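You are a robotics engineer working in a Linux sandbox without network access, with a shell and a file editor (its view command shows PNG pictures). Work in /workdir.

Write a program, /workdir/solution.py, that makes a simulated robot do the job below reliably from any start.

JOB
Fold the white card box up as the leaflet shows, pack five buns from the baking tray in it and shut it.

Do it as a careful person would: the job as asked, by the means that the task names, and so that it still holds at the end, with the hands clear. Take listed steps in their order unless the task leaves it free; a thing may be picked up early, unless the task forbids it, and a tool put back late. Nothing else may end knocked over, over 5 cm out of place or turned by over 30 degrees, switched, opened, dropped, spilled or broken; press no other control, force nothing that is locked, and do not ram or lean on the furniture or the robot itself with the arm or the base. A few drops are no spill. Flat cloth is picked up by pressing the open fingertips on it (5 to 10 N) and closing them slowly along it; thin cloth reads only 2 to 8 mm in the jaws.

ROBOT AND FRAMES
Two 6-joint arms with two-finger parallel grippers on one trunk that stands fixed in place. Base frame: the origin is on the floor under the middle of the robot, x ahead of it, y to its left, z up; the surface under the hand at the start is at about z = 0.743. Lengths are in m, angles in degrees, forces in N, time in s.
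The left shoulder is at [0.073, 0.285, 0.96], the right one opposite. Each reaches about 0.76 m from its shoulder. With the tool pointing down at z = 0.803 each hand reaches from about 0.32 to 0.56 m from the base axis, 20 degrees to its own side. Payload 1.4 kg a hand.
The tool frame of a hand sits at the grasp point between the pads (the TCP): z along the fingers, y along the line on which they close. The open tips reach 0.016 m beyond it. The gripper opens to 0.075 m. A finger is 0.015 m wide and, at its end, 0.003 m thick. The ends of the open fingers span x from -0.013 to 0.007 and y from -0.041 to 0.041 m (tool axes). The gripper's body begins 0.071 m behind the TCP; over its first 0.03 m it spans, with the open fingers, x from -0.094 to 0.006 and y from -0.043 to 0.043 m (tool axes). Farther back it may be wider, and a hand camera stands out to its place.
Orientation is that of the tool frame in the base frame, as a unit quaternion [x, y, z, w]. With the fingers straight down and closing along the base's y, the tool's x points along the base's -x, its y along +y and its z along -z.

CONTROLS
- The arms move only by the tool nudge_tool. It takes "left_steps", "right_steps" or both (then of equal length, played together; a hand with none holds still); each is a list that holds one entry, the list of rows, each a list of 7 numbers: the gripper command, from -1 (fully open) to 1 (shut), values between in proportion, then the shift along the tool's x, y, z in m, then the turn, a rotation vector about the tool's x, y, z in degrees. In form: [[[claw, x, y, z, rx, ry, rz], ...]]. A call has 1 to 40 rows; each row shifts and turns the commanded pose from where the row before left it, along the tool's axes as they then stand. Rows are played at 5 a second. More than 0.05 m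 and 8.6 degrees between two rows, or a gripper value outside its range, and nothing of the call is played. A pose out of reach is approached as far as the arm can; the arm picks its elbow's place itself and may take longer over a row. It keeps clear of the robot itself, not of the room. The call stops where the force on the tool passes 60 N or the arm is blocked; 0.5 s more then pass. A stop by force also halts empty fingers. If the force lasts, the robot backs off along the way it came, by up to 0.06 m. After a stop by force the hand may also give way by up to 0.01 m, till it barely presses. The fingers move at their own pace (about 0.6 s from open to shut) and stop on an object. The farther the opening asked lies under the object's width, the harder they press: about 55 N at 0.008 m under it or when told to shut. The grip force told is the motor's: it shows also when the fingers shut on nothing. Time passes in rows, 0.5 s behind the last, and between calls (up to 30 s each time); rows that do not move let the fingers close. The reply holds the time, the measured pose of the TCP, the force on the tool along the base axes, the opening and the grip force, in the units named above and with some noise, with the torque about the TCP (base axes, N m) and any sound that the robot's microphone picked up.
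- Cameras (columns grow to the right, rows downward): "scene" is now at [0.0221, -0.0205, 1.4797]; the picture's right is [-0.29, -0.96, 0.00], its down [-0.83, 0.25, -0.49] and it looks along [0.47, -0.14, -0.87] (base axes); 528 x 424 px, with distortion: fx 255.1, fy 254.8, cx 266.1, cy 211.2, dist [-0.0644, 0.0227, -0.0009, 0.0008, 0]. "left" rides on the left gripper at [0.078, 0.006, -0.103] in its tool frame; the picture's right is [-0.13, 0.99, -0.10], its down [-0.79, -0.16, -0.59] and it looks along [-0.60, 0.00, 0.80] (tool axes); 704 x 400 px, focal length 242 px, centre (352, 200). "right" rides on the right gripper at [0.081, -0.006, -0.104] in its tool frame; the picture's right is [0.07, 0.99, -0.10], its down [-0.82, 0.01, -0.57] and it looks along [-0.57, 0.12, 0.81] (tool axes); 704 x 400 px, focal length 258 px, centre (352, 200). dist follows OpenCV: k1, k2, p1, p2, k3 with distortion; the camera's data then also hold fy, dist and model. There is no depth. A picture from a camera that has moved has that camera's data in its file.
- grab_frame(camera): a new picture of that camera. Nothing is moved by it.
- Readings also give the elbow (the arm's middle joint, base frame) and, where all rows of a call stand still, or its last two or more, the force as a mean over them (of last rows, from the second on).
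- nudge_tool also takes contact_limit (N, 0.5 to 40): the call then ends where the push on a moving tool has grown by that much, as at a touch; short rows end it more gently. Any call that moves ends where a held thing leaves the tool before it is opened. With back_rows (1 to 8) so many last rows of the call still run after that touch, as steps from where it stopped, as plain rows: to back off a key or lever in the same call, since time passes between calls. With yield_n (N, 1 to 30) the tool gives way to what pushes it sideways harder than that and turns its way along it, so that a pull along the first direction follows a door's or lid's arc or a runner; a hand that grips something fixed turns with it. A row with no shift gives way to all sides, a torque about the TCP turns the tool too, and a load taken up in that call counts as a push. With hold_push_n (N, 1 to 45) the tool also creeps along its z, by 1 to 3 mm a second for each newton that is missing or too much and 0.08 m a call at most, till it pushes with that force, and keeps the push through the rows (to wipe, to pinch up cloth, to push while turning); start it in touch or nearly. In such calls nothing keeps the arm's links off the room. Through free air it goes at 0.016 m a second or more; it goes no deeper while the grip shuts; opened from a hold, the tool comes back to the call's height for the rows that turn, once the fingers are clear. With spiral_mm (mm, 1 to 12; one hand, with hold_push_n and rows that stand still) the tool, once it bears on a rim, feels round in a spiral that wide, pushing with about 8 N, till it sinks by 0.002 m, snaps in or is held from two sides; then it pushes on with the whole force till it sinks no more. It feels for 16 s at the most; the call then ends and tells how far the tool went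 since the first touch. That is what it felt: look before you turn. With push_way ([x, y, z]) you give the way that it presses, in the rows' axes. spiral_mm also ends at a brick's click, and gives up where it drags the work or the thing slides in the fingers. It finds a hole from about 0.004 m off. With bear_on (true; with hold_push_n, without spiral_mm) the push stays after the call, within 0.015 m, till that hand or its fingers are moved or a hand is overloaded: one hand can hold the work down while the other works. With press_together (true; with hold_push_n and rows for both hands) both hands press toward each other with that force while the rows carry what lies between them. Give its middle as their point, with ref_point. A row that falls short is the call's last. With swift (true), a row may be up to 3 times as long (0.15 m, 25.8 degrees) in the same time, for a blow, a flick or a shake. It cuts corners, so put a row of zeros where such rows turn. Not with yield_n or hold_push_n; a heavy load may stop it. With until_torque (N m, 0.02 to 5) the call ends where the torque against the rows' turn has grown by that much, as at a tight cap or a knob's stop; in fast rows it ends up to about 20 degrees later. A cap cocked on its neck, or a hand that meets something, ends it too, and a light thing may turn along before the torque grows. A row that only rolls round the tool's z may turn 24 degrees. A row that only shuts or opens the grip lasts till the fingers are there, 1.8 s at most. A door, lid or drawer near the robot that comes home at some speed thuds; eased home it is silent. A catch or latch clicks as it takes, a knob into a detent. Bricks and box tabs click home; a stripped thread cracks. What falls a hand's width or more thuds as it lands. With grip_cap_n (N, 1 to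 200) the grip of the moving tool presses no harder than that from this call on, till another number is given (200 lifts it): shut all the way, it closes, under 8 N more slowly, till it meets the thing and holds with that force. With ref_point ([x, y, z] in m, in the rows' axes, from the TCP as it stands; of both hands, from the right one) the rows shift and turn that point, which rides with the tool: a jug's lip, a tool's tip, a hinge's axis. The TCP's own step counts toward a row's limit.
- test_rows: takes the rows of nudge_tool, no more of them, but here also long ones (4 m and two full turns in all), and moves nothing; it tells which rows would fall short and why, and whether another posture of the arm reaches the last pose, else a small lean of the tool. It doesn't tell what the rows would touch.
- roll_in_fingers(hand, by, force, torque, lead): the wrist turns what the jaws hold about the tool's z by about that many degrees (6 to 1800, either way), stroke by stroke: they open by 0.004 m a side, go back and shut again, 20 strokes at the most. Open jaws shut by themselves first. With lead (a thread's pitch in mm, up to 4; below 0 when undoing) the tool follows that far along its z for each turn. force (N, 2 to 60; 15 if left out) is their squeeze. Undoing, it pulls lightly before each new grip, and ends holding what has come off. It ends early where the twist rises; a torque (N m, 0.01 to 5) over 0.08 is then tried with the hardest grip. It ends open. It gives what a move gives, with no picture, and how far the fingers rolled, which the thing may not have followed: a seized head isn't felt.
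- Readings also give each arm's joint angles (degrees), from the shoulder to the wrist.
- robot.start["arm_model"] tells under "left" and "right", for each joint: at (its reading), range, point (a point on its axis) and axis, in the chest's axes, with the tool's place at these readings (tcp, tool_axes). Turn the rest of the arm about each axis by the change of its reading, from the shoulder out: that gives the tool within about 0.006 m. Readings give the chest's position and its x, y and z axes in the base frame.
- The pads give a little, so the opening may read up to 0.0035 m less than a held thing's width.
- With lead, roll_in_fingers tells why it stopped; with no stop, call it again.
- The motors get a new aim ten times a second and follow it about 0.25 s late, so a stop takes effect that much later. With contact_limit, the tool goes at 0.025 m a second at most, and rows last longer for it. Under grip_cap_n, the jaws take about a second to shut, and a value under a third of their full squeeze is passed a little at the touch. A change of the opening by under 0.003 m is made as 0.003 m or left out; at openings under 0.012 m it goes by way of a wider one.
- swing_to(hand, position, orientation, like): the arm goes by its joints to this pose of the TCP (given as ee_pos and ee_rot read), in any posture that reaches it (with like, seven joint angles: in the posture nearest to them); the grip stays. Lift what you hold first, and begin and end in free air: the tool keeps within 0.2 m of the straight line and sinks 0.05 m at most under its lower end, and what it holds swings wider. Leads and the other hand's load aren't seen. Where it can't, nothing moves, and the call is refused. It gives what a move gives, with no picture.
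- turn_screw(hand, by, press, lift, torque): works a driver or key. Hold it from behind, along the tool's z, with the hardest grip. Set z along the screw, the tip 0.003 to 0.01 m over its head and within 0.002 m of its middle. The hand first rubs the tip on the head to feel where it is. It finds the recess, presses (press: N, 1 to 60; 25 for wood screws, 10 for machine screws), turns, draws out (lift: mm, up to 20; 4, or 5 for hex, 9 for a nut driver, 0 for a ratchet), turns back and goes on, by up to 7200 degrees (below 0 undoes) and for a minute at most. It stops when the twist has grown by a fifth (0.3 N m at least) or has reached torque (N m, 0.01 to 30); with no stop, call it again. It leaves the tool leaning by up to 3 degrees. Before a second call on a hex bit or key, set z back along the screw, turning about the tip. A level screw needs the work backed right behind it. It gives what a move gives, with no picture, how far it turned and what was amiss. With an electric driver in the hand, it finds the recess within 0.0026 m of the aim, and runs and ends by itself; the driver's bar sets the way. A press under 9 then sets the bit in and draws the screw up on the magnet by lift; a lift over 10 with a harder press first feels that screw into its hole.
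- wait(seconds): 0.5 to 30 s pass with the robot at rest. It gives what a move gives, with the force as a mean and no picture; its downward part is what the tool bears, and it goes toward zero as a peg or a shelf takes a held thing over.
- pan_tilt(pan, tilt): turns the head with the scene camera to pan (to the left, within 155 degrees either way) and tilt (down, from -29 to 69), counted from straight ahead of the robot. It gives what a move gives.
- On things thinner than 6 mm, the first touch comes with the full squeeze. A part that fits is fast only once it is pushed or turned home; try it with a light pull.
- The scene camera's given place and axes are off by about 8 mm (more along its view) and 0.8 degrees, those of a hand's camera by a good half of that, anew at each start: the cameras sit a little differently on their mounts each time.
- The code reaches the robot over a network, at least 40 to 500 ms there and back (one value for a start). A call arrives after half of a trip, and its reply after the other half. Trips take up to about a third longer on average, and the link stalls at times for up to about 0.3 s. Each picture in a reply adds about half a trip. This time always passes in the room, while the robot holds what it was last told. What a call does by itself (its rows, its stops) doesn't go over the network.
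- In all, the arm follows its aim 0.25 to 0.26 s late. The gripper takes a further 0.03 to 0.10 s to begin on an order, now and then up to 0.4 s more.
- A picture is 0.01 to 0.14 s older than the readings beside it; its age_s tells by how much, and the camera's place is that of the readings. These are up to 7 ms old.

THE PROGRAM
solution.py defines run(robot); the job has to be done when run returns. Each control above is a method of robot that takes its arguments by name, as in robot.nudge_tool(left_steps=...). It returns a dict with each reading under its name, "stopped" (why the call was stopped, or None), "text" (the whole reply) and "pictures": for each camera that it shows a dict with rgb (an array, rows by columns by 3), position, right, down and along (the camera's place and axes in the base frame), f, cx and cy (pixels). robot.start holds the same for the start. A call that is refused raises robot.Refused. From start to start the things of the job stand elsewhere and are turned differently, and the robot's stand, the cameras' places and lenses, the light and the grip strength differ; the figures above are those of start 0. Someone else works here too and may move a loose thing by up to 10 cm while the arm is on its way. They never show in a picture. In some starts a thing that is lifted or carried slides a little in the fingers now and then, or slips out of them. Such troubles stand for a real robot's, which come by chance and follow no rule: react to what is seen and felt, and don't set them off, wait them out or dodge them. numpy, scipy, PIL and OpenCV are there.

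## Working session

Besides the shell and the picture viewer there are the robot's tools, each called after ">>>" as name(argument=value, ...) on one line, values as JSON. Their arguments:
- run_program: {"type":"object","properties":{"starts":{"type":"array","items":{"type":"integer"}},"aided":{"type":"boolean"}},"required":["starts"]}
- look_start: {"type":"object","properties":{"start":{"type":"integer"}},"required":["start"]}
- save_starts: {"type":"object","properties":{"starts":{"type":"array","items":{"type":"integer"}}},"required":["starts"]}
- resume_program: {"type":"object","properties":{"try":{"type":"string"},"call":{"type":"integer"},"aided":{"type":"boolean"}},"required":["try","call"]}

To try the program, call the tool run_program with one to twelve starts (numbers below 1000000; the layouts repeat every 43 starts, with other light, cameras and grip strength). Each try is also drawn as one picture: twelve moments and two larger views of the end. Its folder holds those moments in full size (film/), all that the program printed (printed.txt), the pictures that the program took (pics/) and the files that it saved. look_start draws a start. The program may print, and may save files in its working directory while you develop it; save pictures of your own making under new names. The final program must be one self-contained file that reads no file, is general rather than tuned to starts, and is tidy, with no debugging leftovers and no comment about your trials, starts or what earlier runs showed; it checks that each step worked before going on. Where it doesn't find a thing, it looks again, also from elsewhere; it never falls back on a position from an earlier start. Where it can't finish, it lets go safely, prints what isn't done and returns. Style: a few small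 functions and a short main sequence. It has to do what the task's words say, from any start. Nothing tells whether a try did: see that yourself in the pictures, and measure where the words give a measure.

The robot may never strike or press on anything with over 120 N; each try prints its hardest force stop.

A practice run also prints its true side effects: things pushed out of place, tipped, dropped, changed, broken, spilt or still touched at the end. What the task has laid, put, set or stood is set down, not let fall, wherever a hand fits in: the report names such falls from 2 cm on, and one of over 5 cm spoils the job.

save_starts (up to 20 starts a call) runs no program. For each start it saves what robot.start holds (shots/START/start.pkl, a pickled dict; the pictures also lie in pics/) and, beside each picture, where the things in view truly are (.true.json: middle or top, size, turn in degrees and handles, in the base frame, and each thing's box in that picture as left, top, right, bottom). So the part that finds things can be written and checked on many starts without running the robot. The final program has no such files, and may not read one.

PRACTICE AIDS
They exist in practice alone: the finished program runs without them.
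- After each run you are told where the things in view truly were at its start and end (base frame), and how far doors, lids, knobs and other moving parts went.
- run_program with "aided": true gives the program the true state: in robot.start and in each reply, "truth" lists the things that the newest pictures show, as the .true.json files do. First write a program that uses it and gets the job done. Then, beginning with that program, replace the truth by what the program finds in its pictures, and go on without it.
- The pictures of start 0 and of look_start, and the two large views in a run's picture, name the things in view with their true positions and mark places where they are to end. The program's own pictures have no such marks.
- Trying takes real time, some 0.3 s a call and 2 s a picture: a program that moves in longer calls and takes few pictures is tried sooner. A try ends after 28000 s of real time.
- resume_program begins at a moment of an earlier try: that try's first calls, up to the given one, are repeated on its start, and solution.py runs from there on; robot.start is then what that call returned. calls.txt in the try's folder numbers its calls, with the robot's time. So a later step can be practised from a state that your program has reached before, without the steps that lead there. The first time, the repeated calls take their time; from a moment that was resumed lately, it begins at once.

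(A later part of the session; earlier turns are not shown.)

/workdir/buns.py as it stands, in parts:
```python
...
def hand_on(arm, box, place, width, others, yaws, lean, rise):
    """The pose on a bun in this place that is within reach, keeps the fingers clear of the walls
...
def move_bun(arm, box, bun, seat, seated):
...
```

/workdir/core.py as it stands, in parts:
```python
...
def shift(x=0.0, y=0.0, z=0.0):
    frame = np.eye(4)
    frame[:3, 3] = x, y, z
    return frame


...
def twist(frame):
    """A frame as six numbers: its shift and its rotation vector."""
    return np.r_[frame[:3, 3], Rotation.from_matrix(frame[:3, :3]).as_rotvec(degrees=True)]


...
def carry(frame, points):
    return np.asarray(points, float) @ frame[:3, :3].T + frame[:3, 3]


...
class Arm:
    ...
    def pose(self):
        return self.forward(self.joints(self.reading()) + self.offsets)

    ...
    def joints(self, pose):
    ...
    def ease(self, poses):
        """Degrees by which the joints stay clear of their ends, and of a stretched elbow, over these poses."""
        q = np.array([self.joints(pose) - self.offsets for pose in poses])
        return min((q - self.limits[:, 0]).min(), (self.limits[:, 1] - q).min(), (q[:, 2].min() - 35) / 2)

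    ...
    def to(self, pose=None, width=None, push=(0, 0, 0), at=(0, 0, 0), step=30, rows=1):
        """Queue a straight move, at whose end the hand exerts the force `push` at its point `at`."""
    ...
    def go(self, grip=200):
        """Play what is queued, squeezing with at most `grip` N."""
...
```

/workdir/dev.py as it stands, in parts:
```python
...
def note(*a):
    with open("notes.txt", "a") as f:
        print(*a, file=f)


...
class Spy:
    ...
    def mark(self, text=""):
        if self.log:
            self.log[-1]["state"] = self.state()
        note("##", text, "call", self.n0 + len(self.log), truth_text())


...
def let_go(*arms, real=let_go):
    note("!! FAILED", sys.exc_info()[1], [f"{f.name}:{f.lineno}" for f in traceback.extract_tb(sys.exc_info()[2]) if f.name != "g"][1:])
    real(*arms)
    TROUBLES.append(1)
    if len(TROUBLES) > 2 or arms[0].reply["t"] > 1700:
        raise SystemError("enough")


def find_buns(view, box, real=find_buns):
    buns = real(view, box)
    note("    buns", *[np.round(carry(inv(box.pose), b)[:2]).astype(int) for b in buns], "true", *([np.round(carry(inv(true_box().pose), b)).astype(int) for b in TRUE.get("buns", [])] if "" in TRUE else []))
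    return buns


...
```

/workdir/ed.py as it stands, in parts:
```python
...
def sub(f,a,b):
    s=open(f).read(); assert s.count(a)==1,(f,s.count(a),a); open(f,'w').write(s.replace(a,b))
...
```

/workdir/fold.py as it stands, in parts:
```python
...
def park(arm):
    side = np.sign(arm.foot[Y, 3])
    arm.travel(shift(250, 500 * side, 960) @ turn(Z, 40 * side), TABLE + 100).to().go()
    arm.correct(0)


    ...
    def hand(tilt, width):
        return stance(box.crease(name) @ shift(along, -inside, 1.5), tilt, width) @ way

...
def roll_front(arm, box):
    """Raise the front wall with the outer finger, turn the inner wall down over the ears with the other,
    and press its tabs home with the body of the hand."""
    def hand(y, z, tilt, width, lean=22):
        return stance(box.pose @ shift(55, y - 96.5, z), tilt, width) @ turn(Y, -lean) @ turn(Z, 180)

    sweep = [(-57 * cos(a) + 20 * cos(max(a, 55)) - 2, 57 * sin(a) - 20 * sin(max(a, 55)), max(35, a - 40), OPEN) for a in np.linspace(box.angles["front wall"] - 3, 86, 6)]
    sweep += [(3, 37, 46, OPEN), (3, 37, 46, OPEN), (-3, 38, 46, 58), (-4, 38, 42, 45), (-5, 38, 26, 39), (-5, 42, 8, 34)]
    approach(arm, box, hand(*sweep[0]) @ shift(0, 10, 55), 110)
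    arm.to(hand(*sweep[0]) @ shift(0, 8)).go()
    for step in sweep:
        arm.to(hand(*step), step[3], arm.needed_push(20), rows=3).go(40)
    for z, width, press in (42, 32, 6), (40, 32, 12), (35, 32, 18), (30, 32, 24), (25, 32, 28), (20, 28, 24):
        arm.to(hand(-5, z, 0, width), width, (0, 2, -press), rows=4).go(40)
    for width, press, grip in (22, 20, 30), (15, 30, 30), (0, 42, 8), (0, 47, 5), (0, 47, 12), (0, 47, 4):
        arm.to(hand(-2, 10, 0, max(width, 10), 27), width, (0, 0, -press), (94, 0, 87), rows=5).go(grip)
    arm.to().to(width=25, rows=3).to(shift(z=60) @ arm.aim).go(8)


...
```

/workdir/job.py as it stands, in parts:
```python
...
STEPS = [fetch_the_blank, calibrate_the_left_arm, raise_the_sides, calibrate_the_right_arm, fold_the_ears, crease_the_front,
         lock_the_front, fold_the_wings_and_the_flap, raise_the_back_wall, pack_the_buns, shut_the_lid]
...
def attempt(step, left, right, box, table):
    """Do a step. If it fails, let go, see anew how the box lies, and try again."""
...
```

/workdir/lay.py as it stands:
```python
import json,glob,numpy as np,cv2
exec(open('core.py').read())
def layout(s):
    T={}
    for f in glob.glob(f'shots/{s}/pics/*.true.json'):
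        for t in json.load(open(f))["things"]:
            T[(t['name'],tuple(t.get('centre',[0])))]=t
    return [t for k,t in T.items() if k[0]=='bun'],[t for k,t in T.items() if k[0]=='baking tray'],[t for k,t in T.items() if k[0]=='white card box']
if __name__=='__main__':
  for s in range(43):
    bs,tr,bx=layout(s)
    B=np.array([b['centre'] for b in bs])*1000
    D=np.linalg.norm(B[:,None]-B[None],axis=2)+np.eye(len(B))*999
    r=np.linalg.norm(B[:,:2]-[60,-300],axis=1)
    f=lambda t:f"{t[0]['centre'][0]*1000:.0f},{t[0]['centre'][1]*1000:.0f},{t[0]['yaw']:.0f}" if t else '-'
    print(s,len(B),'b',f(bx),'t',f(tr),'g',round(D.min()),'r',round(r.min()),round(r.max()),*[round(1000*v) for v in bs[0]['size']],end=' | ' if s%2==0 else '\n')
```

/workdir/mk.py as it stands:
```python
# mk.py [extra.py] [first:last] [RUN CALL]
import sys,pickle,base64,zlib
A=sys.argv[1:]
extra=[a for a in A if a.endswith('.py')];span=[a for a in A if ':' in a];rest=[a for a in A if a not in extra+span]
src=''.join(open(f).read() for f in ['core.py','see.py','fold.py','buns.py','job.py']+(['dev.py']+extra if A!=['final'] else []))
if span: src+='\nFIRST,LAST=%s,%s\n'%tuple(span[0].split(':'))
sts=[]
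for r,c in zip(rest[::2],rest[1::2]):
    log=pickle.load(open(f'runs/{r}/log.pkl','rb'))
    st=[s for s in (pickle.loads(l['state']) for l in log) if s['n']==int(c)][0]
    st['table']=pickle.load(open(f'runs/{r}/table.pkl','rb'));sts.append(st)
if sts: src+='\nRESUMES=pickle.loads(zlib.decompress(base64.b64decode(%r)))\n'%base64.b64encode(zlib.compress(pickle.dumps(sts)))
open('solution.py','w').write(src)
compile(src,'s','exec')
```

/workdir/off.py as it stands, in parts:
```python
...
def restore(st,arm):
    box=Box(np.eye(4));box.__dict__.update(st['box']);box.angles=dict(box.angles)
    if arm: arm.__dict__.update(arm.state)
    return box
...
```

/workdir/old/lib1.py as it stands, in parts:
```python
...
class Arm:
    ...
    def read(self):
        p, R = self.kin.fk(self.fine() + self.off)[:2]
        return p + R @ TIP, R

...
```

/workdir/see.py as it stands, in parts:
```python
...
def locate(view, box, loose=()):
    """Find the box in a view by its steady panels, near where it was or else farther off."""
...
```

```bash
cd /workdir && mkdir -p old/v5 && cp core.py see.py fold.py buns.py job.py dev.py old/v5/ && python3 - <<'E'
from ed import *
sub('fold.py','''    for width, press, grip in (22, 20, 30), (15, 30, 30), (0, 42, 8), (0, 47, 5), (0, 47, 12), (0, 47, 4):
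        arm.to(hand(-2, 10, 0, max(width, 10), 27), width, (0, 0, -press), (94, 0, 87), rows=5).go(grip)
    arm.to().to(width=25, rows=3).to(shift(z=60) @ arm.aim).go(8)
''','''    for width, press in [(22, 20), (15, 24)] + [(0, 14), (13, 23), (0, 14), (13, 27), (10, 42), (0, 42), (0, 14), (13, 27)] * 12:
        if not arm.clicked:
            arm.to(hand(-2, 12, 0, max(width - 3, 10), 27), width, (0, 0, -press), (94, 0, 87), rows=5).go(30)
    arm.to().to(width=36, rows=3).to(shift(z=60) @ arm.aim).go(8)
''')
sub('dev.py','arms[0].reply["t"] > 1700','arms[0].reply["t"] > 3000')
E
cat > x2.py <<'E'


def main(L, R, box, table):
    for k in (0, 1, 3):
        attempt(STEPS[k], L, R, box, table)
        L.robot.mark(f"{k}")
    park(L), park(R)
    L.robot.mark("parked")
    seated = []
    for arm, seat in (R, (0, -150)), (L, (37, 55)), (R, (0, -150)), (L, (-37, 55)), (R, (0, -150)), (L, (0, 5)), (R, (37, -150)), (R, (-37, -150)):
        view = table.view()
        locate(view, box)
        buns = [b for b in find_buns(view, box) if (carry(inv(box.pose), b)[Y] < -210 if arm is R else -210 < carry(inv(box.pose), b)[Y] < -100)]
        buns.sort(key=lambda b: norm(b - box.pose[:3, 3]))
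        if buns:
            try:
                move_bun(arm, box, buns[0], seat, [])
            except Failed as e:
                note("!! FAILED", e)
        park(arm)
        L.robot.mark("bun")
E
python3 mk.py x2.py; python3 lay.py | head -50
```

```text
0 5 b 449,38,-4 t 371,-322,125 g 76 r 204 419 48 50 25 | 1 5 b 439,219,-8 t 429,-183,-9 g 69 r 315 469 48 50 25
2 5 b 338,261,18 t 378,-99,137 g 71 r 264 458 51 53 24 | 3 5 b 416,176,-8 t 468,-168,68 g 75 r 335 513 52 54 25
4 5 b 434,125,23 t 446,-297,-153 g 64 r 332 462 46 48 26 | 5 5 b 449,182,-11 t 482,-221,39 g 76 r 359 497 52 55 26
6 5 b 484,91,15 t 413,-283,-157 g 75 r 289 420 51 54 25 | 7 5 b 414,245,-1 t 461,-153,-12 g 76 r 354 513 52 55 26
8 5 b 441,195,11 t 467,-178,107 g 71 r 338 520 50 53 27 | 9 5 b 345,60,8 t 320,-260,81 g 83 r 176 360 51 54 27
10 5 b 420,288,-35 t 405,-91,0 g 78 r 321 488 53 56 25 | 11 5 b 469,291,7 t - g 63 r 363 552 48 51 27
12 5 b 513,114,1 t 459,-329,-104 g 71 r 293 513 53 56 27 | 13 5 b 370,163,-11 t 420,-190,107 g 76 r 284 476 54 56 28
14 5 b 291,188,-2 t 335,-219,157 g 66 r 189 389 49 52 26 | 15 5 b 338,195,2 t 383,-169,-68 g 67 r 265 447 48 51 24
16 5 b 357,246,-9 t 386,-93,-86 g 68 r 287 493 48 50 25 | 17 5 b 428,292,-8 t - g 76 r 334 471 49 51 25
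18 5 b 494,40,-24 t - g 69 r 453 538 53 56 25 | 19 5 b 448,194,-9 t 441,-152,-60 g 70 r 311 507 47 50 26
20 5 b 273,279,8 t 427,-92,-9 g 67 r 343 524 49 51 25 | 21 5 b 466,193,-29 t 430,-175,-124 g 71 r 311 494 51 54 26
22 5 b 502,280,21 t 458,-120,-115 g 64 r 353 508 47 50 28 | 23 5 b 410,100,1 t 438,-225,-89 g 78 r 288 469 46 48 27
24 5 b 464,272,21 t 443,-153,93 g 70 r 307 515 48 50 27 | 25 5 b 469,213,12 t - g 71 r 363 531 48 50 27
26 5 b 402,148,-10 t - g 72 r 367 535 49 52 26 | 27 5 b 477,-10,2 t 525,-350,4 g 78 r 409 530 47 50 28
28 5 b 538,150,36 t - g 68 r 441 641 53 56 24 | 29 5 b 449,125,10 t 438,-223,-174 g 71 r 334 425 48 51 25
30 5 b 473,163,-16 t - g 73 r 371 527 53 55 25 | 31 5 b 452,213,9 t 460,-134,74 g 66 r 349 521 52 54 25
32 5 b 443,144,1 t 399,-237,105 g 65 r 275 425 46 49 28 | 33 5 b 280,274,4 t 394,-105,-90 g 65 r 300 472 49 52 25
34 5 b 360,313,30 t 439,-156,110 g 64 r 337 493 49 52 26 | 35 5 b 476,144,-10 t 551,-214,-57 g 74 r 409 602 48 50 25
36 5 b 425,320,9 t - g 76 r 362 566 50 53 27 | 37 5 b 503,263,18 t 598,-149,42 g 73 r 507 641 48 50 25
38 5 b 452,233,16 t 382,-166,165 g 82 r 278 432 52 55 27 | 39 5 b 382,194,2 t - g 74 r 286 463 53 56 28
40 5 b 422,95,20 t 533,-212,94 g 79 r 378 556 53 56 27 | 41 5 b 299,170,0 t 375,-180,91 g 78 r 243 435 47 50 26
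42 5 b 447,217,-6 t 458,-102,-94 g 65 r 368 531 51 53 28 | 
```

>>> run_program(starts=[1,2,13,37], aided=true)

```text
start 1: the program ran to its end; ended at 380 s after 212 calls; force stops 0; side effects: none; picture: runs/082_start1/film.png
truly, at the start (base frame, m): white card box middle [0.439, 0.219, 0.732], turned -8.0 degrees; bun middle [0.488, -0.108, 0.747], turned -149.0 degrees; white card box inside top [0.439, 0.22, 0.733], turned -8.0 degrees; bun middle [0.412, -0.198, 0.747], turned 94.0 degrees; bun middle [0.374, -0.275, 0.747], turned 2.0 degrees; bun middle [0.393, -0.111, 0.747], turned 147.0 degrees; bun middle [0.442, -0.285, 0.747], turned 88.0 degrees; white card box left front ear middle [0.308, 0.113, 0.732], turned to -0.0 degrees (shut 90.0, open 0.0); baking tray middle [0.429, -0.183, 0.735], turned -9.0 degrees; white card box wall top middle [0.42, 0.071, 0.732], turned to -0.0 degrees (shut 90.0, open 0.0); white card box front wall middle [0.423, 0.098, 0.732], turned to -0.0 degrees (shut 90.0, open 0.0); white card box inner wall middle [0.416, 0.044, 0.732], turned to 0.0 degrees (shut 90.0, open 0.0); white card box left side middle [0.324, 0.234, 0.732], turned to 0.0 degrees (shut 90.0, open 0.0); white card box right front ear middle [0.538, 0.082, 0.732], turned to -0.0 degrees (shut 90.0, open 0.0); white card box right side middle [0.554, 0.203, 0.732], turned to 0.0 degrees (shut 90.0, open 0.0); white card box left back ear middle [0.34, 0.354, 0.732], turned to 0.0 degrees (shut 90.0, open 0.0)
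truly, at the end (base frame, m): white card box middle [0.422, 0.251, 0.732], turned -7.0 degrees; bun middle [0.466, 0.302, 0.746], turned -69.0 degrees; white card box inside top [0.422, 0.252, 0.734], turned -7.0 degrees; bun middle [0.393, 0.308, 0.746], turned 18.0 degrees; bun middle [0.421, 0.253, 0.746], turned 100.0 degrees; bun middle [0.44, 0.101, 0.746], turned 76.0 degrees; bun middle [0.367, 0.104, 0.746], turned 173.0 degrees; white card box left side middle [0.307, 0.265, 0.732], turned to 0.0 degrees (shut 90.0, open 0.0); white card box left front ear middle [0.291, 0.144, 0.732], turned to 0.0 degrees (shut 90.0, open 0.0); baking tray middle [0.429, -0.183, 0.735], turned -9.0 degrees
truly, parts that move: white card box left front ear turns from 90 (shut) to 0 (open) degrees: -0 at the start, -0 to -0 on the way, 0 at the end; white card box wall top turns from 90 (shut) to 0 (open) degrees: -0 at the start, -0 to 0.1 on the way, -0 at the end; white card box front wall turns from 90 (shut) to 0 (open) degrees: -0 at the start, -0 to -0 on the way, -0 at the end; white card box inner wall turns from 90 (shut) to 0 (open) degrees: 0 at the start, 0 to 0 on the way, 0 at the end; white card box left side turns from 90 (shut) to 0 (open) degrees: 0 at the start, 0 to 0 on the way, 0 at the end; white card box right front ear turns from 90 (shut) to 0 (open) degrees: -0 at the start, -0 to -0 on the way, 0 at the end; white card box right side turns from 90 (shut) to 0 (open) degrees: 0 at the start, 0 to 0 on the way, 0 at the end; white card box left back ear turns from 90 (shut) to 0 (open) degrees: 0 at the start, 0 to 0 on the way, 0 at the end

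start 2: the program ran to its end; ended at 362 s after 224 calls; force stops 0; side effects: concha broken; concha was dropped, not set down; bun was let fall 7 cm into its place; picture: runs/082_start2/film.png
truly, at the start (base frame, m): white card box middle [0.338, 0.261, 0.738], turned 18.0 degrees; bun middle [0.283, -0.158, 0.752], turned -118.0 degrees; white card box inside top [0.338, 0.263, 0.739], turned 18.0 degrees; bun middle [0.338, -0.207, 0.752], turned 149.0 degrees; bun middle [0.46, -0.077, 0.752], turned 33.0 degrees; bun middle [0.383, -0.115, 0.752], turned -21.0 degrees; bun middle [0.409, -0.028, 0.752], turned -152.0 degrees; baking tray middle [0.378, -0.099, 0.741], turned 137.0 degrees; white card box left front ear middle [0.265, 0.11, 0.738], turned to -0.0 degrees (shut 90.0, open 0.0); white card box front wall middle [0.375, 0.146, 0.738], turned to -0.0 degrees (shut 90.0, open 0.0); white card box wall top middle [0.383, 0.119, 0.738], turned to -0.0 degrees (shut 90.0, open 0.0); white card box inner wall middle [0.392, 0.093, 0.738], turned to 0.0 degrees (shut 90.0, open 0.0); white card box left side middle [0.228, 0.226, 0.738], turned to 0.0 degrees (shut 90.0, open 0.0); white card box right front ear middle [0.486, 0.18, 0.738], turned to -0.0 degrees (shut 90.0, open 0.0); white card box right side middle [0.449, 0.297, 0.738], turned to 0.0 degrees (shut 90.0, open 0.0); white card box left back ear middle [0.191, 0.342, 0.738], turned to 0.0 degrees (shut 90.0, open 0.0)
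truly, at the end (base frame, m): white card box middle [0.374, 0.279, 0.738], turned 18.0 degrees; bun middle [0.395, 0.333, 0.752], turned -96.0 degrees; white card box inside top [0.374, 0.28, 0.739], turned 18.0 degrees; bun middle [0.324, 0.318, 0.752], turned 81.0 degrees; bun middle [0.374, 0.283, 0.752], turned 19.0 degrees; white card box left side middle [0.263, 0.244, 0.738], turned to 0.1 degrees (shut 90.0, open 0.0); white card box right side middle [0.485, 0.314, 0.738], turned to 0.0 degrees (shut 90.0, open 0.0); white card box front wall middle [0.411, 0.163, 0.738], turned to 0.0 degrees (shut 90.0, open 0.0); white card box left front ear middle [0.301, 0.127, 0.738], turned to 0.0 degrees (shut 90.0, open 0.0)
truly, parts that move: white card box left front ear turns from 90 (shut) to 0 (open) degrees: -0 at the start, -0 to -0 on the way, 0 at the end; white card box front wall turns from 90 (shut) to 0 (open) degrees: -0 at the start, -0 to -0 on the way, 0 at the end; white card box wall top turns from 90 (shut) to 0 (open) degrees: -0 at the start, -0 to -0 on the way, -0 at the end; white card box inner wall turns from 90 (shut) to 0 (open) degrees: 0 at the start, 0 to 0 on the way, 0 at the end; white card box left side turns from 90 (shut) to 0 (open) degrees: 0 at the start, 0 to 0.1 on the way, 0.1 at the end; white card box right front ear turns from 90 (shut) to 0 (open) degrees: -0 at the start, -0 to 0.1 on the way, 0.1 at the end; white card box right side turns from 90 (shut) to 0 (open) degrees: 0 at the start, 0 to 0 on the way, 0 at the end; white card box left back ear turns from 90 (shut) to 0 (open) degrees: 0 at the start, 0 to 0.1 on the way, 0.1 at the end

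start 13: the program ran to its end; ended at 327 s after 193 calls; force stops 0; side effects: none; picture: runs/082_start13/film.png
truly, at the start (base frame, m): white card box middle [0.37, 0.163, 0.739], turned -11.0 degrees; bun middle [0.341, -0.181, 0.756], turned 89.0 degrees; white card box inside top [0.37, 0.165, 0.741], turned -11.0 degrees; bun middle [0.499, -0.116, 0.756], turned -33.0 degrees; bun middle [0.341, -0.257, 0.756], turned -26.0 degrees; bun middle [0.419, -0.216, 0.756], turned -32.0 degrees; bun middle [0.504, -0.203, 0.756], turned 133.0 degrees; white card box left front ear middle [0.232, 0.065, 0.739], turned to -0.0 degrees (shut 90.0, open 0.0); white card box wall top middle [0.341, 0.017, 0.739], turned to -0.0 degrees (shut 90.0, open 0.0); white card box front wall middle [0.346, 0.044, 0.739], turned to -0.0 degrees (shut 90.0, open 0.0); white card box inner wall middle [0.336, -0.01, 0.739], turned to 0.0 degrees (shut 90.0, open 0.0); baking tray middle [0.42, -0.19, 0.743], turned 107.0 degrees; white card box left side middle [0.256, 0.185, 0.739], turned to 0.0 degrees (shut 90.0, open 0.0); white card box right front ear middle [0.46, 0.021, 0.739], turned to -0.0 degrees (shut 90.0, open 0.0); white card box right side middle [0.484, 0.141, 0.739], turned to 0.0 degrees (shut 90.0, open 0.0); white card box left back ear middle [0.279, 0.304, 0.739], turned to 0.0 degrees (shut 90.0, open 0.0)
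truly, at the end (base frame, m): white card box middle [0.416, 0.229, 0.739], turned -9.0 degrees; bun middle [0.461, 0.276, 0.754], turned 148.0 degrees; white card box inside top [0.416, 0.23, 0.741], turned -9.0 degrees; bun middle [0.416, 0.234, 0.754], turned 102.0 degrees; bun middle [0.356, 0.085, 0.754], turned 40.0 degrees; bun middle [0.341, -0.257, 0.756], turned -26.0 degrees; white card box left side middle [0.301, 0.247, 0.739], turned to 0.0 degrees (shut 90.0, open 0.0); baking tray middle [0.42, -0.19, 0.743], turned 107.0 degrees; white card box left front ear middle [0.282, 0.126, 0.739], turned to 0.0 degrees (shut 90.0, open 0.0)
truly, parts that move: white card box left front ear turns from 90 (shut) to 0 (open) degrees: -0 at the start, -0 to -0 on the way, 0 at the end; white card box wall top turns from 90 (shut) to 0 (open) degrees: -0 at the start, -0 to -0 on the way, 0 at the end; white card box front wall turns from 90 (shut) to 0 (open) degrees: -0 at the start, -0 to -0 on the way, -0 at the end; white card box inner wall turns from 90 (shut) to 0 (open) degrees: 0 at the start, 0 to 0 on the way, 0 at the end; white card box left side turns from 90 (shut) to 0 (open) degrees: 0 at the start, 0 to 0 on the way, 0 at the end; white card box right front ear turns from 90 (shut) to 0 (open) degrees: -0 at the start, -0 to -0 on the way, 0 at the end; white card box right side turns from 90 (shut) to 0 (open) degrees: 0 at the start, 0 to 0 on the way, 0 at the end; white card box left back ear turns from 90 (shut) to 0 (open) degrees: 0 at the start, 0 to 0 on the way, 0 at the end

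start 37: the program ran to its end; ended at 355 s after 183 calls; force stops 0; side effects: concha broken; concha was dropped, not set down; bun was let fall 9 cm into its place; picture: runs/082_start37/film.png
truly, at the start (base frame, m): white card box middle [0.503, 0.263, 0.732], turned 18.0 degrees; bun middle [0.595, -0.169, 0.746], turned -44.0 degrees; white card box inside top [0.503, 0.265, 0.733], turned 18.0 degrees; bun middle [0.635, -0.246, 0.746], turned 8.0 degrees; bun middle [0.693, -0.196, 0.746], turned 80.0 degrees; bun middle [0.528, -0.106, 0.746], turned -162.0 degrees; bun middle [0.575, -0.05, 0.746], turned 12.0 degrees; white card box left front ear middle [0.431, 0.111, 0.732], turned to -0.0 degrees (shut 90.0, open 0.0); white card box left side middle [0.393, 0.227, 0.732], turned to 0.0 degrees (shut 90.0, open 0.0); white card box front wall middle [0.541, 0.148, 0.732], turned to -0.0 degrees (shut 90.0, open 0.0); white card box wall top middle [0.549, 0.121, 0.732], turned to -0.0 degrees (shut 90.0, open 0.0); white card box inner wall middle [0.558, 0.095, 0.732], turned to 0.0 degrees (shut 90.0, open 0.0); white card box left back ear middle [0.356, 0.342, 0.732], turned to 0.0 degrees (shut 90.0, open 0.0); baking tray middle [0.598, -0.149, 0.735], turned 42.0 degrees; white card box back wall middle [0.466, 0.378, 0.732], turned to -0.0 degrees (shut 90.0, open 0.0)
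truly, at the end (base frame, m): white card box middle [0.415, 0.252, 0.732], turned 15.0 degrees; bun middle [0.441, 0.31, 0.746], turned 53.0 degrees; white card box inside top [0.414, 0.253, 0.733], turned 15.0 degrees; bun middle [0.366, 0.3, 0.746], turned -125.0 degrees; bun middle [0.545, -0.113, 0.746], turned -44.0 degrees; bun middle [0.696, -0.195, 0.746], turned 80.0 degrees; white card box left back ear middle [0.272, 0.339, 0.732], turned to 0.0 degrees (shut 90.0, open 0.0); white card box back wall middle [0.384, 0.369, 0.732], turned to 0.0 degrees (shut 90.0, open 0.0); white card box right back ear middle [0.497, 0.398, 0.732], turned to 0.0 degrees (shut 90.0, open 0.0); white card box left side middle [0.302, 0.222, 0.732], turned to 0.0 degrees (shut 90.0, open 0.0); white card box right side middle [0.527, 0.281, 0.732], turned to 0.0 degrees (shut 90.0, open 0.0)
truly, parts that move: white card box left front ear turns from 90 (shut) to 0 (open) degrees: -0 at the start, -0 to -0 on the way, -0 at the end; white card box left side turns from 90 (shut) to 0 (open) degrees: 0 at the start, 0 to 0 on the way, 0 at the end; white card box front wall turns from 90 (shut) to 0 (open) degrees: -0 at the start, -0 to -0 on the way, -0 at the end; white card box wall top turns from 90 (shut) to 0 (open) degrees: -0 at the start, -0 to -0 on the way, -0 at the end; white card box inner wall turns from 90 (shut) to 0 (open) degrees: 0 at the start, 0 to 0 on the way, 0 at the end; white card box left back ear turns from 90 (shut) to 0 (open) degrees: 0 at the start, 0 to 0 on the way, 0 at the end; white card box back wall turns from 90 (shut) to 0 (open) degrees: -0 at the start, -0 to -0 on the way, 0 at the end; white card box left lid wing turns from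 90 (shut) to 0 (open) degrees: 0 at the start, 0 to 0 on the way, 0 at the end
```

```bash
cd /workdir; for s in 2 37; do echo == $s; sed -n '/## parked/,$p' runs/082_start$s/notes.txt | grep -v 'w 7[45]\.[0-9]/75 |$' | cut -c1-230; done
```

```text
== 2
## parked call 77 box 374 279 738 18
    buns [-111 -376] [ -62 -302] [-216 -389] [ -27 -364] [-181 -450] true [-219 -389   14] [-182 -452   14] [ -26 -365   14] [-111 -378   14] [ -60 -303   14]
    buns [ -60 -305] [ -30 -365] true [-220 -388   14] [-182 -452   14] [ -27 -365   14] [-112 -378   14] [ -60 -303   14]
    buns [ -62 -304] [ -32 -365] true [-220 -388   14] [-182 -452   14] [ -27 -365   14] [-112 -378   14] [ -60 -303   14]
86 122s r [ -64 -306    4] err [ 0 -3 -3  0  0  0] w 44.1/0 |
88 124s r [ -63 -305   16] err [ 1 -1 -3  0  0  0] w 44.1/0 |
90 129s r [   1 -153   71] err [ 1 -1 -3  0  0  0] w 44.1/0 F[-5 -5 -1] g4 |
    approach 0.50 pose err [ 1.4 -1.9  0.5  0.7] off [ 0.  -0.  -0.  -0.1 -0.   0. ]
93 133s r [  -3 -153    9] err [-3 -1 -2  0  0  0] w 44.1/0 |
95 136s r [   0 -169   70] err [ 0 -2 -2  0  0  0] w 55.2/55 |
## bun call 97 box 374 279 738 18
    buns [-112 -378] [-216 -389] [ -27 -364] [-181 -450] [  -4 -151] true [  -3 -151   14] [-182 -452   14] [ -26 -365   14] [-111 -378   14] [-219 -389   14]
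    buns [  -4 -153] [-111 -377] [-215 -387] [-193 -493] [-179 -451] true [  -3 -151   14] [-181 -452   14] [ -26 -365   14] [-111 -378   14] [-219 -389   14]
    buns [  -4 -153] [-111 -377] [ -35 -363] [-191 -487] [-181 -450] true [  -3 -151   14] [-181 -452   14] [ -26 -365   14] [-111 -378   14] [-219 -389   14]
106 157s l [  -8 -150    4] err [-2  1 -3  0  0  0] w 45.3/0 |
108 159s l [  -7 -151   17] err [-1  0 -2  0  0  0] w 45.3/0 |
110 164s l [35 58 67] err [-2  1 -2  0  0  0] w 45.3/0 |
    approach 0.51 pose err [ 2.1 -8.1  0.5  0.6] off [-0.  -0.1 -0.   0.3 -0.   0.1]
113 167s l [36 55  8] err [-1 -2  1  0  0  0] w 45.3/0 |
115 170s l [39 66 72] err [ 2 -1  1  0  0  0] w 55.5/55 |
## bun call 117 box 374 279 738 18
    buns [-111 -376] [-216 -388] [-181 -450] [ -27 -364] [34 43] true [36 45 14] [-182 -452   14] [ -26 -365   14] [-111 -378   14] [-219 -389   14]
    buns [ -28 -368] true [36 45 14] [-182 -452   14] [ -26 -365   14] [-111 -378   14] [-219 -389   14]
123 189s r [ -30 -368    7] err [ 0 -1 -1  0  0  0] w 46.8/0 |
125 190s r [ -31 -369   19] err [-1 -1 -1  0  0  0] w 46.8/0 |
127 195s r [   0 -151   75] err [0 0 2 0 0 0] w 46.8/0 |
    approach 0.54 pose err [ 2.2 -1.9  0.5  0.7] off [ 0.  -0.  -0.  -0.1  0.   0. ]
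130 199s r [  -1 -151   10] err [-1  0 -2  0  0  0] w 46.8/0 |
132 202s r [   1 -168   69] err [ 1  0 -3  0  0  0] w 56.7/57 |
## bun call 134 box 374 279 738 18
    buns [-111 -377] [-216 -389] [  -3 -147] [-181 -450] [34 43] true [36 45 14] [   0 -147   14] [-111 -378   14] [-182 -452   14] [-219 -389   14]
    buns [   1 -150] [-215 -385] [-193 -495] [-179 -451] true [36 45 14] [   1 -147   14] [-111 -378   14] [-181 -452   14] [-219 -389   14]
    buns [  -1 -149] [-111 -377] [-217 -386] [-193 -493] [-181 -450] true [36 45 14] [   1 -147   14] [-111 -378   14] [-181 -452   14] [-219 -389   14]
143 227s l [  -5 -147    3] err [-3  1 -4  0  0  0] w 46.8/0 |
145 228s l [  -4 -147   17] err [-2  1 -2  0  0  0] w 46.8/0 |
147 233s l [-39  58  66] err [-2  1 -3  0  0  0] w 46.8/0 |
    approach 0.59 pose err [ 2.2 -3.5  0.5  0.4] off [-0.   0.   0.   0.2  0.2  0. ]
150 236s l [-38  57   8] err [-1  0  1  0  0  0] w 46.8/0 |
152 240s l [-35  67  71] err [2 0 1 0 0 0] w 56.7/57 |
## bun call 154 box 374 279 738 18
    buns [-111 -376] [-216 -389] [-181 -450] [-37  52] [34 43] true [36 45 14] [-36  52  14] [-111 -378   14] [-182 -452   14] [-219 -389   14]
    buns [-112 -380] [21 16] [40 50] true [36 45 14] [-36  52  14] [-112 -378   14] [-182 -452   14] [-220 -388   14]
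    buns [-113 -382] [23 15] [40 50] true [36 45 14] [-36  52  14] [-112 -378   14] [-182 -452   14] [-220 -388   14]
163 260s r [-115 -384    6] err [ 0 -2 -1  0  0  0] w 42.9/0 |
165 262s r [-114 -384   21] err [ 1 -1  2  0  0  0] w 42.9/0 |
167 267s r [   1 -154   75] err [ 1 -2  1  0  0  0] w 42.9/0 |
    approach 0.51 pose err [ 2.2 -1.7  0.5  0.6] off [ 0.  -0.  -0.  -0.1 -0.   0. ]
170 271s r [  -2 -150   11] err [-2  1 -1  0  0  0] w 42.9/0 |
172 274s r [  -1 -167   69] err [-1  0 -3  0  0  0] w 54.9/55 |
## bun call 174 box 374 279 738 18
    buns [-215 -389] [  -5 -148] [-181 -450] [34 43] [-37  52] true [36 45 14] [-36  52  14] [  -3 -148   14] [-182 -452   14] [-219 -389   14]
    buns [  -4 -151] [-217 -388] [-192 -493] [-181 -452] true [36 45 14] [-36  52  14] [  -3 -148   14] [-181 -452   14] [-219 -389   14]
    buns [  -4 -151] [-217 -386] [-192 -493] [-181 -450] true [36 45 14] [-36  52  14] [  -3 -148   14] [-181 -452   14] [-219 -389   14]
183 296s l [  -7 -150    7] err [-3 -1 -1  0  0  0] w 42.3/0 |
185 298s l [  -7 -150   19] err [-2 -1  0  0  0  0] w 42.3/0 |
187 302s l [ 0  6 69] err [ 0 -1  0  0  0  0] w 42.3/0 |
    approach 0.73 pose err [ 2.9 -4.6  0.5  0.6] off [-0.  -0.1 -0.1  0.4  0.2  0.1]
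190 306s l [0 7 8] err [0 0 1 0 0 0] w 42.3/0 |
192 309s l [ 1 16 72] err [ 1 -1  2  0  0  0] w 55.2/55 |
## bun call 194 box 374 279 738 18
    buns [-217 -388] [-181 -450] [-39  52] [35 45] [-2  3] true [36 45 14] [-36  52  14] [ 1  4 14] [-182 -452   14] [-219 -389   14]
    buns [-221 -391] [-184 -454] true [36 45 14] [-36  52  14] [ 1  4 14] [-182 -452   14] [-220 -388   14]
    buns [-219 -392] [-184 -454] true [36 45 14] [-36  52  14] [ 1  4 14] [-182 -452   14] [-220 -388   14]
203 329s r [-220 -396    6] err [ 0 -3 -1  0  0  0] w 42.0/0 |
205 331s r [-220 -396   20] err [ 0 -3  0  0  0  0] w 42.0/0 |
!! FAILED the right arm can't reach its work
## bun call 207 box 374 279 738 18
    buns [-181 -450] [35 45] [-39  52] [-211 -388] [-2  3] true [36 45 14] [-36  52  14] [ 1  4 14] [-214 -388   14] [-182 -452   14]
    buns [-186 -453] [-213 -389] true [36 45 14] [-36  52  14] [ 1  4 14] [-214 -387   14] [-182 -452   14]
    buns [-184 -454] [-214 -391] true [36 45 14] [-36  52  14] [ 1  4 14] [-214 -387   14] [-182 -452   14]
216 350s r [-217 -393    5] err [-1 -1 -2  0  0  0] w 32.1/0 |
218 352s r [-216 -393   19] err [ 0 -1  0  0  0  0] w 32.1/0 |
220 355s r [-225 -396   81] err [ 0 -1 -1  0  0  0] w 55.2/55 |
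## bun call 222 box 374 279 738 18
== 37
## parked call 47 box 413 247 732 14
    buns [  23 -367] [  72 -445] [  81 -325] [  91 -530] [ 162 -498] true [  75 -448   14] [  95 -532   14] [ 164 -498   14] [  26 -370   14] [  85 -327   14]
    buns [  83 -328] [  81 -445] [ 162 -496] true [  74 -448   14] [  94 -532   14] [ 162 -498   14] [  25 -370   14] [  84 -328   14]
    buns [  82 -330] [  80 -447] [ 160 -495] true [  74 -448   14] [  94 -532   14] [ 162 -498   14] [  25 -370   14] [  84 -328   14]
56 109s r [  83 -331    8] err [ 2 -1  1  0  0  0] w 41.0/0 |
58 111s r [  82 -331   19] err [ 1 -1  0  0  0  0] w 41.0/0 |
60 117s r [   1 -152   73] err [1 0 1 0 0 0] w 41.0/0 |
    approach 0.48 pose err [ 2.4 -0.5  2.7  0.7] off [0. 0. 0. 0. 0. 0.]
63 122s r [   1 -152   10] err [ 1 -1  0  0  0  0] w 41.0/0 |
65 126s r [   1 -168   71] err [ 1 -1  1  0  0  0] w 55.0/55 F[ 6  4 -1] g0 |
## bun call 67 box 413 247 732 14
    buns [  24 -368] [  74 -445] [  -1 -146] [  93 -531] [ 164 -498] true [   2 -148   14] [  95 -532   14] [ 166 -499   14] [  28 -370   14] [  78 -447   14]
    buns [   1 -154] [  26 -379] [ 169 -518] [  78 -463] [-461 -774] true [   2 -148   14] [  95 -532   14] [ 165 -499   14] [  27 -370   14] [  77 -447   14]
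    buns [  -1 -154] [ 168 -514] true [   2 -148   14] [  95 -532   14] [ 165 -499   14] [  27 -370   14] [  77 -447   14]
76 151s l [  -6 -151    6] err [-3  1 -1  0  0  0] w 41.3/0 | 414 249 732 14
78 153s l [  -6 -151   18] err [-3  2 -1  0  1  0] w 41.3/0 |
80 158s l [33 58 68] err [-4  1 -1  0  1  0] w 41.3/0 |
    approach 0.54 pose err [ 2.6 -8.2  2.7  0.8] off [-0.  -0.1 -0.  -0.  -0.2 -0. ]
83 163s l [39 56  8] err [ 2 -1  0  0  0  0] w 41.3/0 |
85 166s l [40 67 71] err [3 0 0 0 0 0] w 55.2/55 |
## bun call 87 box 414 249 732 14
    buns [  22 -370] [  72 -447] [36 49] [  90 -533] [ 161 -500] true [41 50 14] [  92 -534   14] [ 162 -502   14] [  25 -372   14] [  74 -449   14]
    buns [  26 -372] [  75 -450] [  89 -530] [ 155 -499] true [41 51 14] [  93 -534   14] [ 163 -501   14] [  26 -372   14] [  75 -449   14]
    buns [  26 -372] [  75 -450] [  90 -533] [ 157 -499] true [41 51 14] [  93 -534   14] [ 163 -501   14] [  26 -372   14] [  75 -449   14]
96 189s r [  23 -376    5] err [-1 -3 -2 -1  0  0] w 43.7/0 |
98 191s r [  26 -375   20] err [ 2 -2  0  0  0  0] w 43.7/0 F[ 7  4 -2] g3 |
100 196s r [   1 -153   75] err [ 1 -1  1  0  0  0] w 43.7/0 |
    approach 0.42 pose err [ 1.9 -0.6  2.7  0.8] off [0. 0. 0. 0. 0. 0.]
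103 201s r [  -1 -153   12] err [-1 -1  0  0  0  0] w 43.7/0 |
105 204s r [   1 -171   72] err [ 1 -2 -1  0  0  0] w 54.7/55 F[-5 -4 -2] g0 |
## bun call 107 box 414 249 732 14
    buns [  72 -447] [  -3 -149] [36 50] [  90 -533] [ 161 -500] true [41 50 14] [   0 -151   14] [ 162 -502   14] [  92 -534   14] [  74 -449   14]
    buns [  -3 -155] [  74 -462] [ 164 -520] true [41 50 14] [   0 -151   14] [ 162 -502   14] [  92 -534   14] [  74 -449   14]
    buns [  -1 -158] [ 167 -518] true [41 50 14] [   0 -151   14] [ 162 -502   14] [  92 -534   14] [  74 -449   14]
116 230s l [  -5 -158    6] err [-2 -1 -1  0  0  0] w 43.0/0 | 415 252 732 15
118 231s l [  -4 -157   17] err [-2  0 -2  0  1  0] w 43.0/0 |
120 236s l [-38  57  68] err [-1  0 -2  0  0  0] w 43.0/0 |
    approach 0.61 pose err [ 2.1 -0.2  2.7  0.7] off [ 0.   0.   0.  -0.2  0.2 -0.1]
123 241s l [-37  57   8] err [0 0 1 0 0 0] w 43.0/0 |
125 244s l [-35  66  72] err [ 2 -1  1  0  0  0] w 55.0/55 |
## bun call 127 box 415 252 732 15
    buns [37 48] [  67 -450] [-39  59] [  85 -536] [ 156 -503] true [40 49 14] [-35  59  14] [ 156 -506   14] [  85 -538   14] [  69 -453   14]
130 257s r [  66 -446   69] err [0 4 2 0 0 0] w 74.6/75 F[ 8  1 -1] g0 |
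    buns [  71 -451] [  87 -536] [ 149 -501] true [40 49 14] [-35  59  14] [ 157 -505   14] [  86 -538   14] [  69 -452   14]
133 260s r [  69 -450   69] err [-1  1  2  0  0  0] w 74.6/75 F[-9 -2  0] g0 |
    buns [  71 -451] [  86 -534] [ 156 -497] true [40 49 14] [-35  59  14] [ 157 -505   14] [  86 -538   14] [  69 -452   14]
136 270s r [  67 -449    6] err [-2  2 -2  0  0  0] w 0.0/0 |
138 272s r [  69 -448   21] err [0 2 2 0 0 0] w 0.0/0 F[11  3 -2] g16 |
140 276s r [  58 -449   83] err [-1  1  1  0  0  0] w 55.0/55 |
## bun call 142 box 415 252 732 15
    buns [  33 -378] [37 48] [-39  59] [  85 -536] [ 156 -503] true [40 49 14] [-35  59  14] [ 157 -504   14] [  86 -537   14] [  35 -382   14]
## bun call 145 box 415 252 732 15
    buns [  33 -378] [37 48] [-39  59] [  85 -535] [ 156 -503] true [40 49 14] [-35  59  14] [ 157 -504   14] [  86 -537   14] [  35 -382   14]
    buns [  37 -381] [  86 -534] [ 151 -500] true [40 50 14] [-35  59  14] [ 158 -503   14] [  87 -537   14] [  36 -381   14]
    buns [  37 -381] [  84 -533] [ 153 -502] true [40 50 14] [-35  59  14] [ 158 -503   14] [  87 -537   14] [  36 -381   14]
154 300s r [  33 -383    4] err [-2 -2 -3  0  0  0] w 41.8/0 |
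156 302s r [  34 -383   16] err [-1 -2 -3  0  0  0] w 41.8/0 |
!! FAILED the right arm can't reach its work
158 308s r [-361 -679  225] err [0 0 0 0 0 0] w 74.9/75 | heard: thud
## bun call 158 box 415 252 732 15
    buns [-39  59] [37 48] [  85 -536] [ 157 -503] [  32 -382] true [40 49 14] [-35  59  14] [  32 -385   14] [  86 -537   14] [ 157 -504   14]
    buns [  85 -531] [ 153 -500] true [40 50 14] [-35  59  14] [  33 -385   14] [  87 -537   14] [ 158 -503   14]
164 317s r [  83 -533   70] err [ 1 -2  3  0  0  0] w 74.9/75 F[-11  -1  -1] g0 |
    buns [  90 -535] [ 157 -503] [  41 -382] true [40 49 14] [-35  59  14] [  31 -385   14] [  85 -537   14] [ 156 -504   14]
    buns [  89 -537] [ 156 -505] true [40 49 14] [-35  59  14] [  31 -385   14] [  85 -537   14] [ 156 -504   14]
170 328s r [  87 -537    6] err [ 0  0 -1  0  0  1] w 43.0/0 |
172 330s r [  87 -537   18] err [ 0 -1 -1  0  0  0] w 43.0/0 |
174 336s r [ -39 -152   69] err [-2  0  0  0  0  0] w 43.0/0 |
    approach 0.60 pose err [ 2.5 -1.6  2.7  0.8] off [-0.  -0.  -0.  -0.2 -0.2  0.1]
177 340s r [ -36 -152    8] err [1 0 1 0 0 0] w 43.0/0 |
179 344s r [ -37 -167   67] err [ 0 -1 -1  0  0  0] w 55.0/55 |
## bun call 181 box 415 252 732 15
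```

```bash
cd /workdir && cat off.py dry.py; for s in 1 13; do echo == $s; sed -n '/## parked/,$p' runs/082_start$s/notes.txt | grep -v 'w 7[45]\.[0-9]/75 |$' | grep -v 'buns \|approach' | cut -c1-130 | awk 'NR%1==0' | grep -v ' w 4[0-9].[0-9]/0 |$' ; done
```

```text
import pickle,sys,time,types
exec(''.join(open(f+'.py').read() for f in 'core see fold buns job dev'.split()))
def frames(run):
    log=pickle.load(open(f'runs/{run}/log.pkl','rb'))
    for l in log:
        if l['call']=='grab_frame':
            st=pickle.loads(l['state'])
            TRUE.clear();TRUE.update(st['true'])
            cam=list(l['pictures'])[0]
            arm=None
            if cam!='scene':
                arm=Arm(types.SimpleNamespace(start=st['start']),cam)
                arm.state=st[cam]
            yield st,cam,arm,l['pictures'][cam]
def overlay(view,box,scale=2):
    im=cv2.resize(view.rgb[...,::-1],None,fx=scale,fy=scale,interpolation=cv2.INTER_CUBIC)
    view.card=view.cardness(box)
    px,ac,sight,like=view.profiles(box,np.linspace(-2,2,9))
    for p,a,s,l in zip(px,ac,sight,like.max(1)):
        if s: cv2.circle(im,tuple(np.int32(np.round(((p+.5)*scale-.5)*16))),20,(0,200,0) if l>.08 else (0,0,255),-1,cv2.LINE_AA,4)
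    return im
def restore(st,arm):
    box=Box(np.eye(4));box.__dict__.update(st['box']);box.angles=dict(box.angles)
    if arm: arm.__dict__.update(arm.state)
    return box
def tile(ims,cols=2):
    h,w=max(i.shape[0] for i in ims),max(i.shape[1] for i in ims)
    ims=[np.pad(i,((0,h-i.shape[0]),(0,w-i.shape[1]),(0,0))) for i in ims];ims+=[ims[0]*0]*(-len(ims)%cols)
    cv2.imwrite('v/a.png',np.vstack([np.hstack(ims[i:i+cols]) for i in range(0,len(ims),cols)]))
exec(''.join(open(f+'.py').read() for f in 'core see fold buns job'.split()))
import pickle,sys,types
from lay import layout
class Fake:
    class Refused(Exception): pass
    def __init__(s,S): s.start=S;s.r=dict(S,stopped=None,text='click');s.t=0;s.n=0
    def test_rows(s,**k): return {'text':''}
    def pan_tilt(s,**k): pass
    def wait(s,**k): return s.r
    def nudge_tool(s,grip_cap_n=0,**k):
        s.r=dict(s.r);s.n+=1
        for key,v in k.items():
            side=key[:-6];T=shift(*s.r[side+'_ee_pos']);T[:3,:3]=Rotation.from_quat(s.r[side+'_ee_rot']).as_matrix()
            for row in v[0]: T=T@untwist(row[1:])
            s.t+=len(v[0])/5+.7
            s.r[side+'_ee_pos'],s.r[side+'_ee_rot']=T[:3,3],Rotation.from_matrix(T[:3,:3]).as_quat()
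            s.r[side+'_gripper_width']=max((1-row[0])/2*.075,.05 if grip_cap_n<5 else .002)
        return s.r
import lay
exec(''.join(open(f+'.py').read() for f in 'core see fold buns job'.split()))
for st in map(int,sys.argv[1:]):
    robot=Fake(pickle.load(open(f'shots/{st}/start.pkl','rb')))
    bs,_,b=layout(st);b=b[0];first=[shift(*np.multiply(1000,b['centre']))@turn(Z,b['yaw'])]
    BUNS=[np.multiply(1000,u['centre']) for u in bs]
    def find_blank(view,box):
        box.pose=first.pop() if first else shift(410,230,box.level(0))@turn(Z,b['yaw']);return 1
    Table.view=lambda s:None;Table.chart=lambda *a:None;Table.station=lambda s,box,x,y,h,*a,**k:shift(x,y,box.level(0))@turn(Z,h)
    Arm.view=types.SimpleNamespace(play=np.zeros(6),share=1);glance=lambda arm:arm.view
    true_up_bracket=match=locate=lambda *a,**k:1
    def look(arm,box,loose=()):
        arm.travel(arm.over(arm.aim,box.level(95)),0).to().go()
        for n in loose: box.angles[n]+=8*(box.angles[n]>70)
    find_buns=lambda view,box:list(BUNS)
    if st==int(sys.argv[1]): real=move_bun
    def move_bun(arm,box,bun,seat,*a):
        real(arm,box,bun,seat,*a);bun[:]=carry(box.pose,[*seat,15])
    run(robot);print(st,round(robot.t),robot.n,end='; ')
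== 1
## parked call 47 box 418 244 732 -8
65 112s r [   2 -165   72] err [ 2 -3  2  0  0  0] w 54.7/55 |
## bun call 67 box 418 244 732 -8
76 137s l [  -7 -157    5] err [-3 -1 -3 -1  0  0] w 44.8/0 | 421 249 732 -8
85 154s l [36 43 72] err [-1  1  2  0  0  0] w 54.9/55 |
## bun call 87 box 421 249 732 -8
105 185s r [   2 -165   69] err [ 2 -3 -2  0  0  0] w 54.9/55 F[-5 -4 -1] g0 |
## bun call 107 box 421 249 732 -8
128 228s l [-34  45  72] err [3 2 1 0 0 0] w 55.3/55 |
## bun call 130 box 421 249 732 -8
148 261s r [   2 -161   68] err [ 2  1 -2  0  0  0] w 54.9/55 |
## bun call 150 box 421 249 732 -8
159 286s l [  -7 -153    5] err [-3  2 -2  0  0  0] w 41.6/0 | 422 251 732 -7
168 300s l [ 1 16 68] err [ 1 -1 -2  0  0  0] w 54.7/55 |
## bun call 170 box 422 251 732 -7
183 328s r [  35 -150   70] err [-2  2  1  0  0  1] w 44.1/0 F[6 4 0] g3 |
188 335s r [  41 -163   68] err [ 4  0 -3  0  0  0] w 55.1/55 |
## bun call 190 box 422 251 732 -7
208 369s r [ -36 -167   68] err [ 1 -5 -3  0  0  0] w 54.5/55 |
## bun call 210 box 422 251 732 -7
== 13
## parked call 47 box 416 229 739 -9
65 112s r [   1 -162   71] err [1 0 0 0 0 0] w 57.1/57 |
## bun call 67 box 416 229 739 -9
88 152s l [39 43 69] err [ 2  0 -2  0  0  0] w 59.8/60 F[ 6 -1 -1] g0 |
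## bun call 90 box 416 229 739 -9
99 173s r [  -4 -418    9] err [0 0 1 0 0 0] w 0.0/0 |
101 174s r [  -2 -416   22] err [2 2 3 0 0 0] w 0.0/0 |
103 178s r [ -13 -419   86] err [2 1 3 0 0 0] w 54.7/55 |
## bun call 105 box 416 229 739 -9
## bun call 108 box 416 229 739 -9
126 210s r [   1 -163   70] err [1 0 0 0 0 0] w 59.3/59 |
## bun call 128 box 416 229 739 -9
149 249s l [ 0 19 70] err [ 0  1 -1  0  0  0] w 58.6/58 |
## bun call 151 box 416 229 739 -9
169 282s r [  39 -164   70] err [ 2 -2  0  0  0  0] w 57.8/58 |
## bun call 171 box 416 229 739 -9
187 313s r [ -36 -152   13] err [1 0 5 0 0 0] w 46.3/0 F[-1 -2  6] g6 |
189 317s r [ -35 -162   70] err [ 2  0 -1  0  0  0] w 56.4/56 |
## bun call 191 box 416 229 739 -9
```

```bash
cd /workdir && cat > t23.py <<'E'
exec(open('off.py').read())
def state(run,n):
    log=pickle.load(open(f'runs/{run}/log.pkl','rb'))
    return [s for s in (pickle.loads(l['state']) for l in log) if s['n']==n][0]
for run,n in ('082_start2',205),('082_start37',156):
    st=state(run,n)
    arm=Arm(types.SimpleNamespace(start=st['start']),'right');arm.state=st['right'];box=restore(st,arm)
    hold=shift(z=-12)@arm.aim
    lean, heading = math.degrees(math.asin(hold[Z, X])), twist(box.pose)[5]
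    down = hand_on(arm, box, carry(box.pose, [37,-150, 15]), 62, [], (heading + 90, heading - 90), lean, 62)
    print(twist(hold),arm.joints(hold),lean,arm.ease([hold,shift(z=62)@hold]))
    print(twist(down),arm.joints(down),arm.ease([down,shift(z=62)@down]))
    print(arm.limits.T)
E
python3 t23.py
```

```text
[ 288.8 -165.4  745.8    8.7  -18.7   49.5] [-29.4  13.5 148.5  -0.9  96.7  18.9] 20.0 26.710633121735327
[459.1 143.2 745.8  18.8 -13.7 106.7] [-46.3  85.3  13.8  70.9 107.4  59.6] -10.720107101037865
[[-148.  -88.    2.  -88.    2. -118.]
 [ 173.  118.  175.   88.  178.  118.]]
[ 552.2 -106.6  742.     3.5  -19.8   19.8] [-21.4  58.8  68.2  33.   89.1  -2.5] 20.0 14.25291292179222
[493.2 114.8 742.   18.4 -14.  104.3] [-41.8  85.8  13.8  70.9 107.7  61. ] -10.619328175686862
[[-148.  -88.    2.  -88.    2. -118.]
 [ 173.  118.  175.   88.  178.  118.]]
```

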